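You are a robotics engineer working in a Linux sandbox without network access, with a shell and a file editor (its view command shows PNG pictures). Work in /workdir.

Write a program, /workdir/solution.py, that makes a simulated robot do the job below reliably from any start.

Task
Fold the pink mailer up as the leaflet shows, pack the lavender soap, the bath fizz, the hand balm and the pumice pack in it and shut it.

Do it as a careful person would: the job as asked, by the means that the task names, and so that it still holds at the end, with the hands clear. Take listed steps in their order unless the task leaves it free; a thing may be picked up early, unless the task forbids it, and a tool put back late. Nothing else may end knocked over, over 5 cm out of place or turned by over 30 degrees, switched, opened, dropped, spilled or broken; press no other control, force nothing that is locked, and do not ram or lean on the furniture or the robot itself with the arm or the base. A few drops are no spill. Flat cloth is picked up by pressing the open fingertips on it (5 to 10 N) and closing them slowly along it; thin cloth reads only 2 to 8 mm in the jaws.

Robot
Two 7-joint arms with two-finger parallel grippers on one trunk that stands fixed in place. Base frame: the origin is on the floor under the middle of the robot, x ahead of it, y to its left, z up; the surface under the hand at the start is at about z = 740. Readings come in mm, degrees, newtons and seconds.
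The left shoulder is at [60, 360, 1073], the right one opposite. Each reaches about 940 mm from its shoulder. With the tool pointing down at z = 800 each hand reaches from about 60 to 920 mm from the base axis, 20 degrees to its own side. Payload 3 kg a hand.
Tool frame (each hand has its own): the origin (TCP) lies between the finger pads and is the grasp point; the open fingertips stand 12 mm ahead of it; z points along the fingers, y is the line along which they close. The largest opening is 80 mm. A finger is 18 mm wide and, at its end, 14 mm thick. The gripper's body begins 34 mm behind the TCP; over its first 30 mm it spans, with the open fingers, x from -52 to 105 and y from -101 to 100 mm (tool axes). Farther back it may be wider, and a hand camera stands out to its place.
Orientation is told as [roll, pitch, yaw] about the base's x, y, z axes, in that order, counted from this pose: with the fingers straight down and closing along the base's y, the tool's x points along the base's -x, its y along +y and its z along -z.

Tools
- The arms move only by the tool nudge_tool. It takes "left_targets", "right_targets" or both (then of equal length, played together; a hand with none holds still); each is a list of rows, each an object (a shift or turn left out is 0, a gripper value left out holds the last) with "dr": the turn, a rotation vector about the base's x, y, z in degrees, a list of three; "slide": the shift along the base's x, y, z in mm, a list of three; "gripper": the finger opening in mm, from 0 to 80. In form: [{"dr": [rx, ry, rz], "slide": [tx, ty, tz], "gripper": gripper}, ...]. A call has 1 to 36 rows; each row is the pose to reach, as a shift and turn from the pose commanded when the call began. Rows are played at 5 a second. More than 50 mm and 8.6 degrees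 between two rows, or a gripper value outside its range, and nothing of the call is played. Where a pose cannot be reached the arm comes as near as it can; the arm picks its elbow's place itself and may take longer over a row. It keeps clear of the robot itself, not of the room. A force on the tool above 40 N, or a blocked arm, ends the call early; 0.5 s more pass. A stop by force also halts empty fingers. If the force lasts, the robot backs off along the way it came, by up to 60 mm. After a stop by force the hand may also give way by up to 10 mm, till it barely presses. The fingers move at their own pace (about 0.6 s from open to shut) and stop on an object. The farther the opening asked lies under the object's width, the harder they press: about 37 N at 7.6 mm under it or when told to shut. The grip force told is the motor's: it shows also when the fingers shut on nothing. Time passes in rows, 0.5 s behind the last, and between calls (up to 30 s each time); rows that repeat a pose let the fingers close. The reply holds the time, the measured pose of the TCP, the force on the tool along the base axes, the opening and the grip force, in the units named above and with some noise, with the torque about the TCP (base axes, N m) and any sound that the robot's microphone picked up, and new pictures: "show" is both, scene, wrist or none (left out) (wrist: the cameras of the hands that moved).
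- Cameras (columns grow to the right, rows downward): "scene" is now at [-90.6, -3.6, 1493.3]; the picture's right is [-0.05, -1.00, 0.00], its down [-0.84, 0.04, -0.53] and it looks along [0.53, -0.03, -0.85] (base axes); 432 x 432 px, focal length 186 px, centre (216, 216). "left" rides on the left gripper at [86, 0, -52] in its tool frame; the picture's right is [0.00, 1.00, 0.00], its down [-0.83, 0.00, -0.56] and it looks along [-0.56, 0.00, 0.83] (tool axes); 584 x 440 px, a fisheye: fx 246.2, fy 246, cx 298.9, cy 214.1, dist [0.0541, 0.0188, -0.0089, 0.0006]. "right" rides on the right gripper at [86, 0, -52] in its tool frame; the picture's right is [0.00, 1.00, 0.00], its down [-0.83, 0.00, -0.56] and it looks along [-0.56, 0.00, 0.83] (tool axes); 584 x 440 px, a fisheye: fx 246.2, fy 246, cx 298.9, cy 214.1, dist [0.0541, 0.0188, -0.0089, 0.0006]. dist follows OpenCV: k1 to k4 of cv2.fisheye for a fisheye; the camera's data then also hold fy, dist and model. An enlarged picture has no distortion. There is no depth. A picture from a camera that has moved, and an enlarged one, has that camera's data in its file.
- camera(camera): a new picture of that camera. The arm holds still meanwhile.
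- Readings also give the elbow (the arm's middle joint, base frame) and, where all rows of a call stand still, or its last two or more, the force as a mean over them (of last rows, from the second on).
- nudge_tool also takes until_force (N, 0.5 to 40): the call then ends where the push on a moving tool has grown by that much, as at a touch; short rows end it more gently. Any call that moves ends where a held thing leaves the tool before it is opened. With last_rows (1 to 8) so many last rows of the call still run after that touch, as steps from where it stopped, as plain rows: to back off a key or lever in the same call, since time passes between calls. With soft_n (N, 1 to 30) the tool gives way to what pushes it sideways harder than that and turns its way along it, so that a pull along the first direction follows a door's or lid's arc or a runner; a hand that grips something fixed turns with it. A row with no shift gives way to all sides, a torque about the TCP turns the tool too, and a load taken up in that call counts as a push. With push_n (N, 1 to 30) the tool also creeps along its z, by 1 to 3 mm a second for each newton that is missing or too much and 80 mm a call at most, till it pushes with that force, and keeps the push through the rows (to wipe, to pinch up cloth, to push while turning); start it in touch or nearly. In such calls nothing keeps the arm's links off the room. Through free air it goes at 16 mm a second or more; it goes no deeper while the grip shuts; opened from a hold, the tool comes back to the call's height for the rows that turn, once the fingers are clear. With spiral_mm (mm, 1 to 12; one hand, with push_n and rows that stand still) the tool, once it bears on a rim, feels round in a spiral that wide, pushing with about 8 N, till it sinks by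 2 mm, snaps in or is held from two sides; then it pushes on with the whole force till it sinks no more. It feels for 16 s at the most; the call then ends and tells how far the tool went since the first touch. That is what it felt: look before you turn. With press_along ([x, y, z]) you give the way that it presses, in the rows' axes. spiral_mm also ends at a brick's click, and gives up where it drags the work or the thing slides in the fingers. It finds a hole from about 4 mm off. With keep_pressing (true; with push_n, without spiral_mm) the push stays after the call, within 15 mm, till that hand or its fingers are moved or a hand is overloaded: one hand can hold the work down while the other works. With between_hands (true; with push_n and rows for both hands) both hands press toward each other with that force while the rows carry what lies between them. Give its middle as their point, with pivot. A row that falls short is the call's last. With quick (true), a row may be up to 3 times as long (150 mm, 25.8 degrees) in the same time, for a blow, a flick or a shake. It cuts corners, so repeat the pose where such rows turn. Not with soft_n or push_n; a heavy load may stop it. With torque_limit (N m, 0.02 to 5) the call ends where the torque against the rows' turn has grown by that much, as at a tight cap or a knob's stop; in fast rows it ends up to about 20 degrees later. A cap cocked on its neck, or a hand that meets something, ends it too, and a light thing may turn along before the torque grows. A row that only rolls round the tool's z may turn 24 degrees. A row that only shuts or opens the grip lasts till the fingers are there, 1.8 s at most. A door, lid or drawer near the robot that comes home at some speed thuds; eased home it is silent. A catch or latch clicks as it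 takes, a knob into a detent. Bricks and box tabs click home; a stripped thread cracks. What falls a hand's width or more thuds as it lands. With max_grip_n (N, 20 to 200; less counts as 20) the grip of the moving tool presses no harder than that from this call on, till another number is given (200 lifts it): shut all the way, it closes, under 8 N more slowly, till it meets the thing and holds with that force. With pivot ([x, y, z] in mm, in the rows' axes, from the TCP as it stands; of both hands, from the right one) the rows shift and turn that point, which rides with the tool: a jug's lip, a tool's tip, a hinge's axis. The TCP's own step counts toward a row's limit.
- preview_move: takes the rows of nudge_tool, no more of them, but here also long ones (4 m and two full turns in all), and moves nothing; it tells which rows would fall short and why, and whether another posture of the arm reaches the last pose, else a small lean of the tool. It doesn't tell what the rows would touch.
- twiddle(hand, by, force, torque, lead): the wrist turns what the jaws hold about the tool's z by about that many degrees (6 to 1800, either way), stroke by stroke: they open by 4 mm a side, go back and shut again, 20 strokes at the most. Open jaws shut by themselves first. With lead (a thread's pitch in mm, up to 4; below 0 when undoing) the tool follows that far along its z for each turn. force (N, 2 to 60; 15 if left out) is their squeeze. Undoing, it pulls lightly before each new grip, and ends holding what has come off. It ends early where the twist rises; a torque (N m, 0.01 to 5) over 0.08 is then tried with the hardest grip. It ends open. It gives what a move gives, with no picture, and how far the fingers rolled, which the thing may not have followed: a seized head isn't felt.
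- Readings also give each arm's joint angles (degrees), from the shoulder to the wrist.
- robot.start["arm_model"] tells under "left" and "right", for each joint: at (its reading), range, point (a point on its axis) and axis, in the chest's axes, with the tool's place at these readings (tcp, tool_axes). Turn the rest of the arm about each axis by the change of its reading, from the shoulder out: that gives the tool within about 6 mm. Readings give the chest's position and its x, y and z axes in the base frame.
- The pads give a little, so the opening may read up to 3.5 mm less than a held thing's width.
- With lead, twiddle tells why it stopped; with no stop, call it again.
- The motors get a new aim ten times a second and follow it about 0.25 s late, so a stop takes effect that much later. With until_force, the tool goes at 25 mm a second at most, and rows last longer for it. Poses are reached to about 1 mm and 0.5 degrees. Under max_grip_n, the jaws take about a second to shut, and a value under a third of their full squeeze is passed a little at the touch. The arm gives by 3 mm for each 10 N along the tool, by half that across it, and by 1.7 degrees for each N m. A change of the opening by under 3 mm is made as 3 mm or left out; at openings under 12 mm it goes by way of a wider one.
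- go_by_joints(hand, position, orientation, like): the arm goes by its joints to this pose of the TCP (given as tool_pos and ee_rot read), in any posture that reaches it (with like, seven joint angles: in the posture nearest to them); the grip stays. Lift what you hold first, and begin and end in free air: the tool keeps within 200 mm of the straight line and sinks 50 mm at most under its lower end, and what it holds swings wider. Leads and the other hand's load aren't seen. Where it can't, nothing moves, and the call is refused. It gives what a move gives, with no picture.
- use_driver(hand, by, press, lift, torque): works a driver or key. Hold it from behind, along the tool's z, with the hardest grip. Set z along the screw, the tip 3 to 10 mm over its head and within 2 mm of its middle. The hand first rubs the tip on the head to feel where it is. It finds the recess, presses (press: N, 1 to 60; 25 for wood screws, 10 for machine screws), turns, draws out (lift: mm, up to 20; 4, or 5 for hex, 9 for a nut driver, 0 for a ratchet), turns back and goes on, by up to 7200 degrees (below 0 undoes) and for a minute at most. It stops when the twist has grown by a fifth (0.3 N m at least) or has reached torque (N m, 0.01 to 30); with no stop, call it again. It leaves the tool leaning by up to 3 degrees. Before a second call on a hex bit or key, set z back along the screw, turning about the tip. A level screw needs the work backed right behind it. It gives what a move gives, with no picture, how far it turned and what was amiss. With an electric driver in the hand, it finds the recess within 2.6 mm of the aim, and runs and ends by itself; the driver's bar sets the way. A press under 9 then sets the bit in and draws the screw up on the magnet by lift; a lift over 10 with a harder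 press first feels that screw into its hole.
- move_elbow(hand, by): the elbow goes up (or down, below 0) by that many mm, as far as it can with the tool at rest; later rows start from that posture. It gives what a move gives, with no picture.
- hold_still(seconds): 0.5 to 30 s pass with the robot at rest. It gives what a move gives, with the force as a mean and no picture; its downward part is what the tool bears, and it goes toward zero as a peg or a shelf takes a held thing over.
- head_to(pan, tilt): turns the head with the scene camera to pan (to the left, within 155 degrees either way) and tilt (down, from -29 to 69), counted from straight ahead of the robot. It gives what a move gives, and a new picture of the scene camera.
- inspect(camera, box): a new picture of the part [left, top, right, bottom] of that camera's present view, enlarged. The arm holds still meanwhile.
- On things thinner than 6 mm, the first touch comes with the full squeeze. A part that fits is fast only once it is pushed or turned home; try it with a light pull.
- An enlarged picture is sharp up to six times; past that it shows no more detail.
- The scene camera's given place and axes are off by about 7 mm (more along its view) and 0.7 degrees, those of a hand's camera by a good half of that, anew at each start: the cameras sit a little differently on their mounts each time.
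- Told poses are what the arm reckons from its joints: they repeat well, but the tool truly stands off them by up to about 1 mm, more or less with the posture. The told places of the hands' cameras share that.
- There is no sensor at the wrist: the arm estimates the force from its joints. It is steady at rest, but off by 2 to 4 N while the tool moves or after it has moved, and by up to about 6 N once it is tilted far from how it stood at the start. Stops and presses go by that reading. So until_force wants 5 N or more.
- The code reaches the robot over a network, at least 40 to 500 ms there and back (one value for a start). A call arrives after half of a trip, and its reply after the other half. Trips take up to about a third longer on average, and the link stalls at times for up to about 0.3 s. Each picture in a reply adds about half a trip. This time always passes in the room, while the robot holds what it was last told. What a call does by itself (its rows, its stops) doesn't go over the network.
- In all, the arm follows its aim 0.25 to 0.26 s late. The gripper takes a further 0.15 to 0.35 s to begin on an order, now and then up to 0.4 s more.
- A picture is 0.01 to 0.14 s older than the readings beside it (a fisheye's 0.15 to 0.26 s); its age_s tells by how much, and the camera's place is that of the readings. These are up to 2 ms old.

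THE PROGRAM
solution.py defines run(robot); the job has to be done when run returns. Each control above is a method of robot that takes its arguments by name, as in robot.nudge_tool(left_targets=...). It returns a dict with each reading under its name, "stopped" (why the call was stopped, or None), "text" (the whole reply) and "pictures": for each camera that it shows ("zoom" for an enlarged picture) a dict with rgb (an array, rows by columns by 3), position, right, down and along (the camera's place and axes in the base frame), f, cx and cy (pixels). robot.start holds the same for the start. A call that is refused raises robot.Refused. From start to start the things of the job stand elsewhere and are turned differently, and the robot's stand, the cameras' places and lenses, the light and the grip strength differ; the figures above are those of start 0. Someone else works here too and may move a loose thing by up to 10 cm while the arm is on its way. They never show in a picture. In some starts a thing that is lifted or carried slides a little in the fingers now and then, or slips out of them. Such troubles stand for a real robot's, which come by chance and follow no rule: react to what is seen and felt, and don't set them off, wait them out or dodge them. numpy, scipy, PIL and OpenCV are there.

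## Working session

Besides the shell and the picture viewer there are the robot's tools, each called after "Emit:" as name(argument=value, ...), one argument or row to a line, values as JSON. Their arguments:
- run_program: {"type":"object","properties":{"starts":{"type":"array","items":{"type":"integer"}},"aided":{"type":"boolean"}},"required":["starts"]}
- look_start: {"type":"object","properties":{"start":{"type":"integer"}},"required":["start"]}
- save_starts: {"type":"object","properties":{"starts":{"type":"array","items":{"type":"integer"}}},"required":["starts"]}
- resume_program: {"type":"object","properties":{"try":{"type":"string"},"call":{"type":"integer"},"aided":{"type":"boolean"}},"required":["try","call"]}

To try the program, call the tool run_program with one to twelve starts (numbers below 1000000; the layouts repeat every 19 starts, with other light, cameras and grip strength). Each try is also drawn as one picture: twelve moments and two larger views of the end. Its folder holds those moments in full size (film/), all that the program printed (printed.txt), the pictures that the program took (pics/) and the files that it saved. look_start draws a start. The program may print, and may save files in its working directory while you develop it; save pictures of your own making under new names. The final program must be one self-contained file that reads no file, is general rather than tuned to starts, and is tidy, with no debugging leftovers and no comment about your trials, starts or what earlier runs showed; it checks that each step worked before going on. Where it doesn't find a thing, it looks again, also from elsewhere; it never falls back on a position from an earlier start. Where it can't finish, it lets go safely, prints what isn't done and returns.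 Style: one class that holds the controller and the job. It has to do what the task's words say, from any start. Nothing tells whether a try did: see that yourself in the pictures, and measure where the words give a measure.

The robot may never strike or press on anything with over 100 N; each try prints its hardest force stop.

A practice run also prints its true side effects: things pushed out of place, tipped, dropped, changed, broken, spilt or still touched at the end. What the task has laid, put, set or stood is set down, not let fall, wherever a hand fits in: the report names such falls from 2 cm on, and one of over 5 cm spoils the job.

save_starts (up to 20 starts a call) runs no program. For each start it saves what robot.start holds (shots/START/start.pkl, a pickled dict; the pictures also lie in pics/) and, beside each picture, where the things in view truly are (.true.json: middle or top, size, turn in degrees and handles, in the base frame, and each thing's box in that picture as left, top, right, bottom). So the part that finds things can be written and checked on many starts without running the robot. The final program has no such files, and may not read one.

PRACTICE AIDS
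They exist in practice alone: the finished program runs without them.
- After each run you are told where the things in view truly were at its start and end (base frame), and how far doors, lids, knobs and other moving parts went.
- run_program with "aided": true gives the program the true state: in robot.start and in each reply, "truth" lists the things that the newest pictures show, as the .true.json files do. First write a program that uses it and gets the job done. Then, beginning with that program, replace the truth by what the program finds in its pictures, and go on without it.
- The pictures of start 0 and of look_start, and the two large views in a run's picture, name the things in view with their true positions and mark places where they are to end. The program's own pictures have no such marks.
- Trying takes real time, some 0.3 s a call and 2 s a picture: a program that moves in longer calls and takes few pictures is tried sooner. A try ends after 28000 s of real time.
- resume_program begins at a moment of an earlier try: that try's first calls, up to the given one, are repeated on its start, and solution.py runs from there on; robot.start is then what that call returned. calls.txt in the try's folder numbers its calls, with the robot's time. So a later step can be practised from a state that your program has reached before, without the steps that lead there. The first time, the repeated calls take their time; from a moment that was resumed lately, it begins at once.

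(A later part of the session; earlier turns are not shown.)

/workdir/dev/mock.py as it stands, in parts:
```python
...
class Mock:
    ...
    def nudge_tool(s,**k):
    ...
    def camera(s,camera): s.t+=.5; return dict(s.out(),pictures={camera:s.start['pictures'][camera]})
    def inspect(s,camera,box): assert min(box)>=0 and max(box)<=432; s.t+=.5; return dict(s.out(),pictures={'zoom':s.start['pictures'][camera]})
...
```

View /workdir/runs/084_start90/film.png

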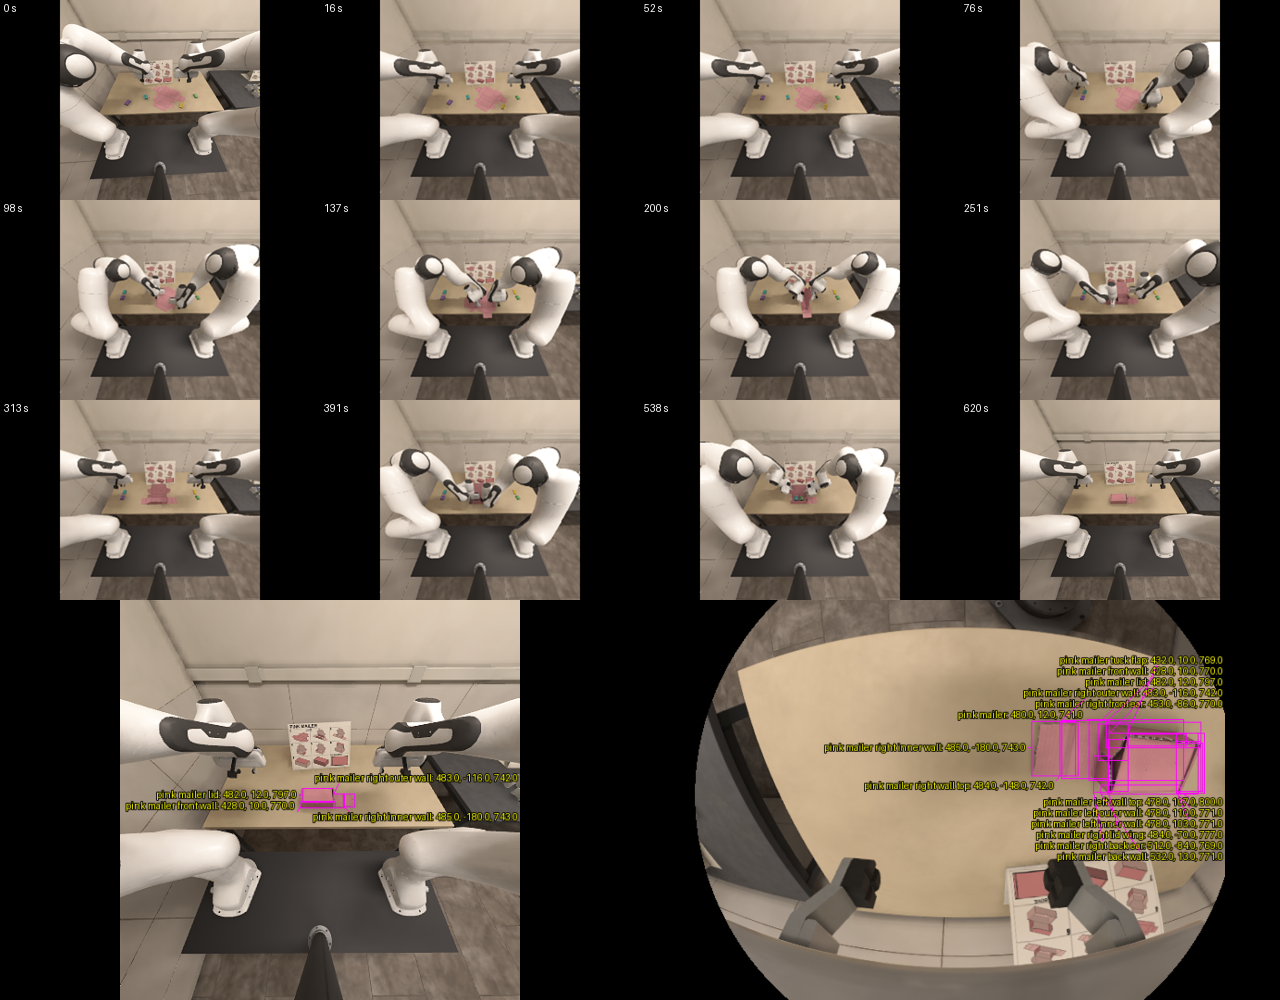

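```bash
cd /workdir; wc -l runs/084_start90/calls.txt; cut -c1-110 runs/084_start90/calls.txt | head -20; ls runs/084_start90/pics | grep png | tr '\n' ' '; cat exp.sh; cat mk.sh
```

```text
345 runs/084_start90/calls.txt
1 1.9 s nudge_tool
2 3.1 s head_to
3 4.3 s nudge_tool
4 4.5 s camera
5 5.4 s inspect
6 5.8 s camera
7 6.2 s camera
8 7.4 s nudge_tool
9 10.7 s nudge_tool
10 10.9 s inspect
11 11.3 s camera
12 11.7 s camera
13 15.2 s nudge_tool
14 16.2 s nudge_tool
15 16.5 s inspect
16 16.8 s inspect
17 17.2 s camera
18 17.6 s camera
19 19.6 s nudge_tool
20 19.8 s camera
000_left.png 000_right.png 000_scene.png 002_scene.png 004_scene.png 005_zoom.png 006_left.png 007_right.png 011_zoom.png 012_left.png 013_right.png 017_zoom.png 018_zoom.png 019_left.png 020_right.png 022_left.png 033_right.png 051_zoom.png 052_left.png 053_right.png 055_zoom.png 056_zoom.png 057_left.png 058_right.png 061_left.png 072_right.png 084_zoom.png 085_left.png 086_right.png 088_zoom.png 089_left.png 091_right.png 103_zoom.png 104_left.png 105_right.png 109_zoom.png 110_left.png 111_right.png 156_zoom.png 157_left.png 158_right.png 165_zoom.png 166_left.png 167_right.png 172_zoom.png 173_left.png 174_right.png 183_zoom.png 184_left.png 185_right.png 189_zoom.png 190_left.png 191_right.png 195_zoom.png 196_left.png 197_right.png 219_zoom.png 220_left.png 221_right.png 224_zoom.png 225_left.png 226_right.png 231_zoom.png 232_left.png 233_right.png 242_zoom.png 243_left.png 244_right.png 283_zoom.png 284_left.png 285_right.png 288_left.png 298_zoom.png 299_left.png 300_right.png 302_left.png 314_zoom.png 315_left.png 316_right.png 318_right.png 329_zoom.png 330_left.png 331_right.png 333_right.png 345_zoom.png 346_left.png 347_right.png 370_zoom.png 371_left.png 372_right.png 389_zoom.png 390_left.png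 391_right.png # sh exp.sh RUNDIR sKK expfile : solution = sources + dev tail + experiment with the state of that step
cat src/a_head.py src/b_move.py src/c_see.py src/d_job.py src/z_dev.py > solution.py
echo "STATE0='$(base64 -w0 runs/$1/$2.pkl)'" >> solution.py
cat >> solution.py <<'EOP'
def setup(robot):
    p=Proxy(robot); s=Dev(p); st=pickle.loads(base64.b64decode(STATE0)); s.__dict__.update({k:st[k] for k in STATE if k in st}); s.mirror(s.sign)
    p.truth={x['name'].replace('pink mailer ',''):x for x in robot.start.get('truth',[])}
    return s
EOP
cat $3 >> solution.py
# sh mk.sh [final]
cat src/a_head.py src/b_move.py src/c_see.py src/d_job.py > solution.py
[ "$1" = final ] || cat src/z_dev.py >> solution.py
```

```bash
cd /workdir; python3 - <<'E'
from PIL import Image
d='runs/084_start90/pics/'
rows=[['189_zoom','190_left','191_right'],['195_zoom','196_left','197_right'],['219_zoom','220_left','221_right']]
W=Image.new('RGB',(440+584*2,440*3))
for r,row in enumerate(rows):
    x=0
    for n in row:
        im=Image.open(d+n+'.png').convert('RGB')
        if 'zoom' in n: im=im.resize((440,440))
        W.paste(im,(x,440*r)); x+=im.width
W.save('dev/v90.png')
E
sed -n 150,200p runs/084_start90/calls.txt | tr '\n' ';'; ls runs/084_start90/film
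```

```text
150 255.4 s nudge_tool;151 259.2 s hold_still;152 261.9 s nudge_tool;153 262.2 s inspect;154 262.6 s camera;155 263.0 s camera;156 265.1 s nudge_tool;157 266.4 s nudge_tool;158 266.7 s inspect;159 267.1 s camera;160 267.5 s camera;161 271.5 s nudge_tool;162 273.0 s nudge_tool;163 275.6 s nudge_tool;164 275.8 s inspect;165 276.2 s camera;166 276.6 s camera;167 280.3 s nudge_tool;168 281.2 s nudge_tool;169 282.7 s nudge_tool;170 285.1 s nudge_tool;171 287.0 s nudge_tool;172 288.4 s nudge_tool;173 290.2 s nudge_tool;174 293.0 s nudge_tool;175 295.0 s nudge_tool;176 296.6 s nudge_tool;177 298.2 s nudge_tool;178 300.1 s nudge_tool;179 302.4 s go_by_joints;180 304.3 s nudge_tool;181 305.8 s nudge_tool;182 307.0 s nudge_tool;183 308.8 s nudge_tool;184 313.2 s go_by_joints;185 313.5 s inspect;186 313.9 s camera;187 314.3 s camera;188 319.0 s nudge_tool;189 321.1 s nudge_tool;190 321.4 s inspect;191 321.8 s camera;192 322.1 s camera;193 324.8 s nudge_tool;194 328.8 s nudge_tool;195 331.6 s nudge_tool;196 331.9 s inspect;197 332.2 s camera;198 332.6 s camera;199 337.5 s nudge_tool;200 339.8 s nudge_tool;00_0s.png
01_16s.png
02_52s.png
03_76s.png
04_98s.png
05_137s.png
06_200s.png
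07_251s.png
08_313s.png
09_391s.png
10_538s.png
11_620s.png
```

View /workdir/dev/v90.png

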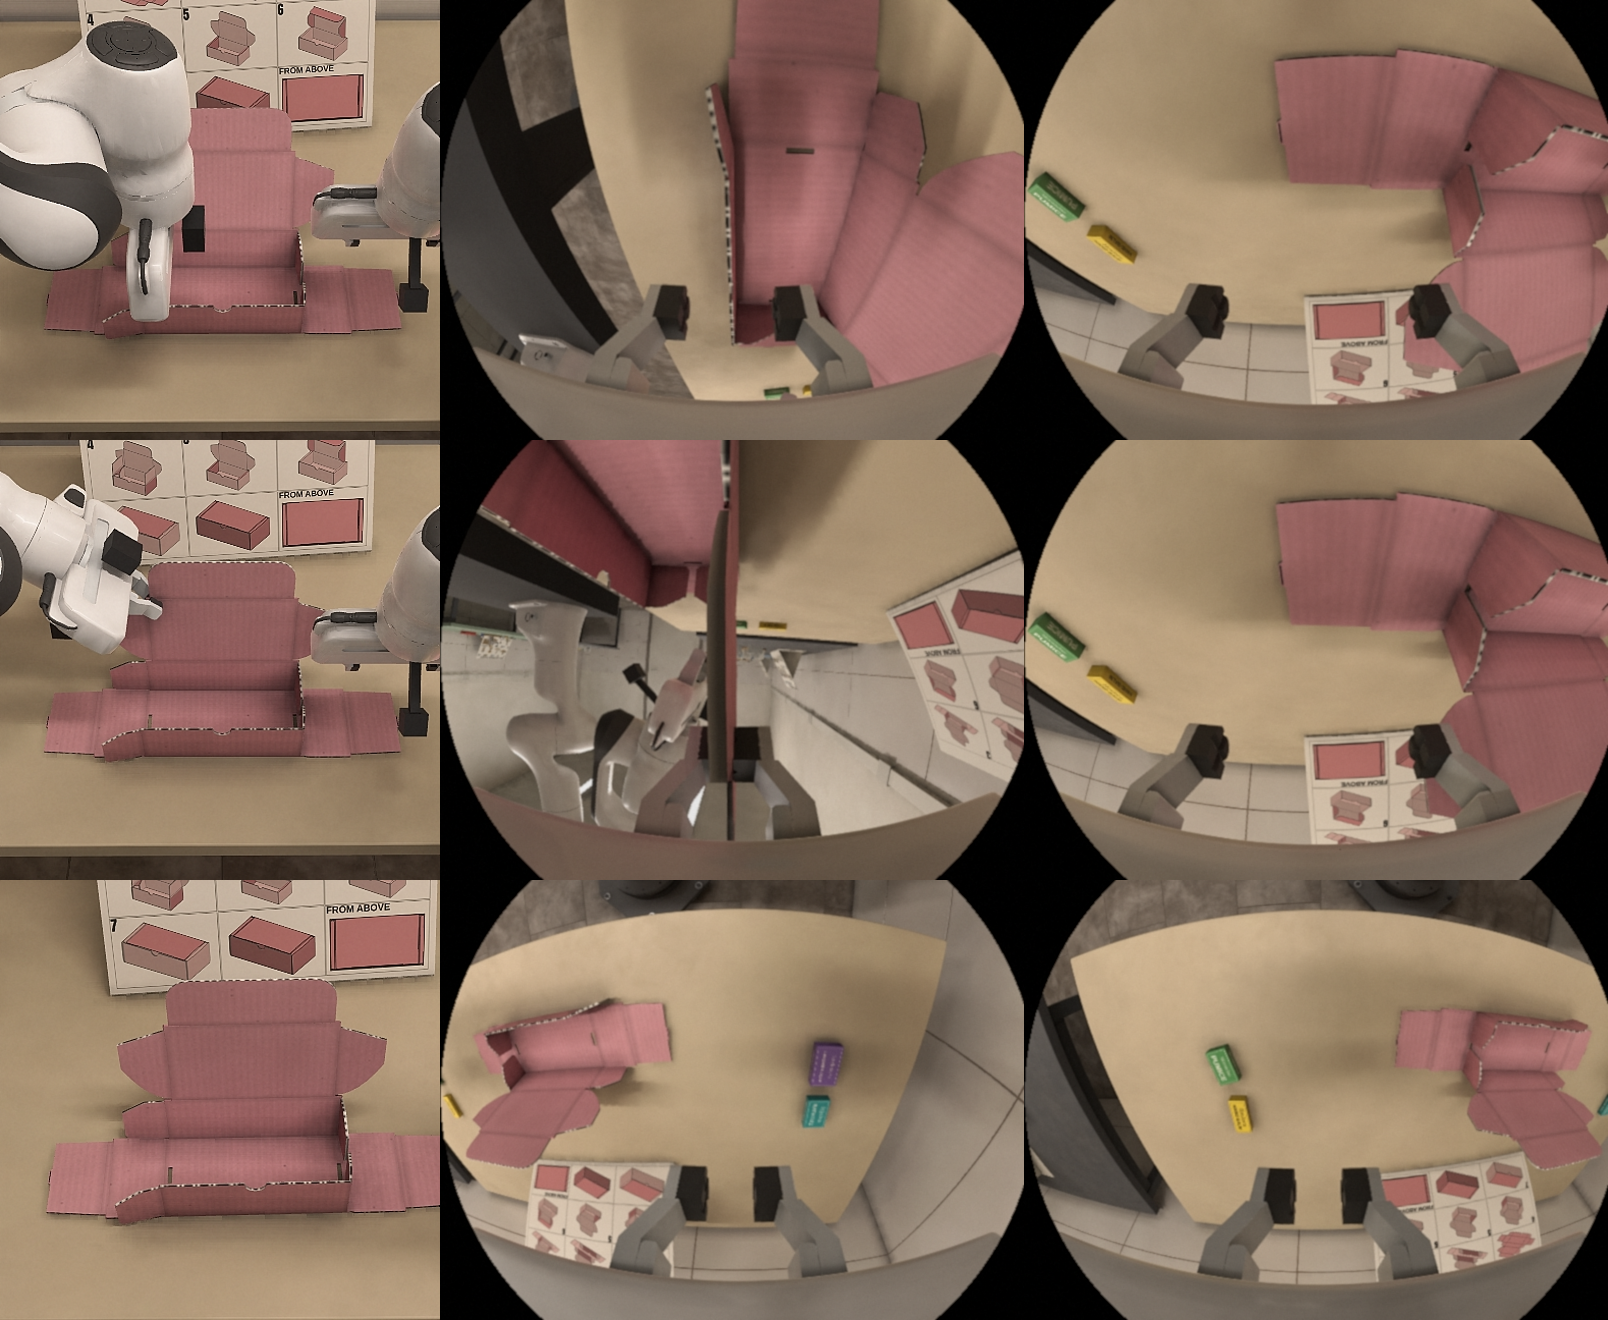

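```bash
cd /workdir; cat > solution.py <<'E'
import numpy as np
from PIL import Image
def show(r,tag):
    print(tag,'L',r.get('left_tool_pos'),r.get('left_ee_rot'),r.get('left_wrist_force'),r.get('left_width'),'R',r.get('right_tool_pos'),r.get('right_wrist_force'),r.get('right_width'))
    for t in r.get('truth',[]):
        if 'mailer' in t['name'] and any(k in t['name'] for k in ('right inner','right outer','left inner','left outer','front wall','back wall')) or t['name'] in('pink mailer','pink mailer lid'):
            print('  ',t['name'],t.get('centre'),t.get('now'),t.get('pivot'),t.get('tilt'),t.get('yaw'))
def run(robot):
    show(robot.start,'start')
    robot.inspect(camera='scene',box=[160,150,290,280]); robot.camera(camera='right'); robot.camera(camera='left')
    r=robot.nudge_tool(right_targets=[dict(slide=[0,44,0])]); show(r,'in')
    robot.inspect(camera='scene',box=[160,150,290,280]); robot.camera(camera='right')
E
```

```text
(no output)
```

Emit:
resume_program(
  try="084_start90",
  call=167,
  aided=true,
)

```text
start 90: the program ran to its end; ended at 283 s after 6 calls; force stops 0; side effects: gift box lid is still touched; gift box flap is still touched; picture: runs/085_start90/film.png
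truly, at the start (base frame, mm): pink mailer middle [576.0, -143.0, 741.0], turned 59.0 degrees; lavender soap middle [444.0, 363.0, 749.0], turned -24.0 degrees; pink mailer inside top [573.0, -141.0, 743.0], turned 59.0 degrees; bath fizz middle [522.0, 152.0, 749.0], turned 16.0 degrees; hand balm middle [381.0, -276.0, 749.0], turned -27.0 degrees; pumice pack middle [515.0, -481.0, 749.0], turned 13.0 degrees; pink mailer right lid wing middle [496.0, 33.0, 741.0], turned to 0.0 degrees (shut 90.0, open 0.0); pink mailer right back ear middle [570.0, -1.0, 741.0], turned to 0.0 degrees (shut 90.0, open 0.0); pink mailer right inner wall middle [676.0, 21.0, 741.0], turned to -0.0 degrees (shut 90.0, open 0.0); pink mailer right wall top middle [660.0, -6.0, 741.0], turned to -0.0 degrees (shut 90.0, open 0.0); pink mailer right outer wall middle [643.0, -34.0, 741.0], turned to -0.0 degrees (shut 90.0, open 0.0); pink mailer left back ear middle [448.0, -202.0, 741.0], turned to 0.0 degrees (shut 90.0, open 0.0); pink mailer left wall top middle [493.0, -279.0, 741.0], turned to -0.0 degrees (shut 90.0, open 0.0); pink mailer left outer wall middle [510.0, -251.0, 741.0], turned to -0.0 degrees (shut 90.0, open 0.0); pink mailer left inner wall middle [477.0, -306.0, 741.0], turned to -0.0 degrees (shut 90.0, open 0.0); pink mailer lid middle [440.0, -60.0, 741.0], turned to -0.0 degrees (shut 90.0, open 0.0)
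truly, at the end (base frame, mm): pink mailer middle [469.0, 43.0, 742.0], turned -91.0 degrees; lavender soap middle [518.0, 470.0, 749.0], turned 0.0 degrees; pink mailer inside top [473.0, 43.0, 744.0], turned -91.0 degrees; bath fizz middle [612.0, 470.0, 749.0], turned 0.0 degrees; hand balm middle [614.0, -470.0, 749.0], turned 0.0 degrees; pumice pack middle [515.0, -481.0, 749.0], turned 13.0 degrees; pink mailer left lid wing middle [528.0, 149.0, 851.0], turned to -0.3 degrees (shut 90.0, open 0.0); pink mailer right inner wall middle [465.0, -149.0, 744.0], turned to 0.0 degrees (shut 90.0, open 0.0); pink mailer tuck flap middle [530.0, 41.0, 926.0], turned to 0.9 degrees (shut 90.0, open 0.0); pink mailer lid middle [525.0, 41.0, 851.0], turned to -4.5 degrees (shut 90.0, open 0.0); pink mailer right wall top middle [466.0, -117.0, 743.0], turned to 0.0 degrees (shut 90.0, open 0.0); pink mailer right outer wall middle [466.0, -85.0, 743.0], turned to 0.7 degrees (shut 90.0, open 0.0); pink mailer left back ear middle [524.0, 159.0, 771.0], turned to -0.9 degrees (shut 90.0, open 0.0); pink mailer back wall middle [521.0, 41.0, 773.0], turned to 88.9 degrees (shut 90.0, open 0.0); pink mailer right front ear middle [437.0, -53.0, 770.0], turned to 85.0 degrees (shut 90.0, open 0.0); pink mailer right back ear middle [496.0, -54.0, 771.0], turned to 86.3 degrees (shut 90.0, open 0.0)
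truly, parts that move: pink mailer right lid wing turns from 90 (shut) to 0 (open) degrees: 0 at the start, 0 to 0.1 on the way, 0.1 at the end; pink mailer right back ear turns from 90 (shut) to 0 (open) degrees: 0 at the start, -11.6 to 151.6 on the way, 86.3 at the end; pink mailer right inner wall turns from 90 (shut) to 0 (open) degrees: -0 at the start, -0 to -0 on the way, 0 at the end; pink mailer right wall top turns from 90 (shut) to 0 (open) degrees: -0 at the start, -0 to -0 on the way, 0 at the end; pink mailer right outer wall turns from 90 (shut) to 0 (open) degrees: -0 at the start, -0 to 2.7 on the way, 0.7 at the end; pink mailer left back ear turns from 90 (shut) to 0 (open) degrees: 0 at the start, -0.9 to 0 on the way, -0.9 at the end; pink mailer left wall top turns from 90 (shut) to 0 (open) degrees: -0 at the start, -0 to -0 on the way, 0 at the end; pink mailer left outer wall turns from 90 (shut) to 0 (open) degrees: -0 at the start, -0 to 2.8 on the way, 0.6 at the end
start L [531.4, 123.9, 906.0] [-9.7, -67.7, -82.2] [-1.4, -2.2, -1.4] 2.8 R [461.1, -255.7, 792.2] [3.2, 1.9, 3.6] 0.0
   pink mailer [469.0, 43.0, 742.0] None None 1 -91.0
   pink mailer lid [525.0, 42.0, 851.0] -4.2 [521.0, 42.0, 801.0] None None
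   pink mailer right inner wall [465.0, -148.0, 744.0] 0.0 [466.0, -120.0, 743.0] None None
   pink mailer back wall [521.0, 42.0, 773.0] 88.7 [521.0, 42.0, 743.0] None None
   pink mailer right outer wall [466.0, -84.0, 743.0] 0.7 [467.0, -55.0, 743.0] None None
   pink mailer left outer wall [472.0, 171.0, 743.0] 0.6 [472.0, 141.0, 742.0] None None
in L [530.9, 122.8, 906.3] [-9.7, -67.7, -82.3] [-1.1, -0.5, -2.0] 2.8 R [461.5, -212.0, 792.4] [2.5, 1.6, 3.3] 0.0
   pink mailer [469.0, 42.0, 743.0] None None 1 -91.0
   pink mailer right inner wall [465.0, -149.0, 744.0] 0.0 [465.0, -121.0, 743.0] None None
   pink mailer lid [525.0, 41.0, 851.0] -4.4 [521.0, 41.0, 802.0] None None
   pink mailer right outer wall [466.0, -85.0, 743.0] 0.7 [467.0, -56.0, 743.0] None None
   pink mailer back wall [521.0, 41.0, 773.0] 88.8 [521.0, 41.0, 744.0] None None
```

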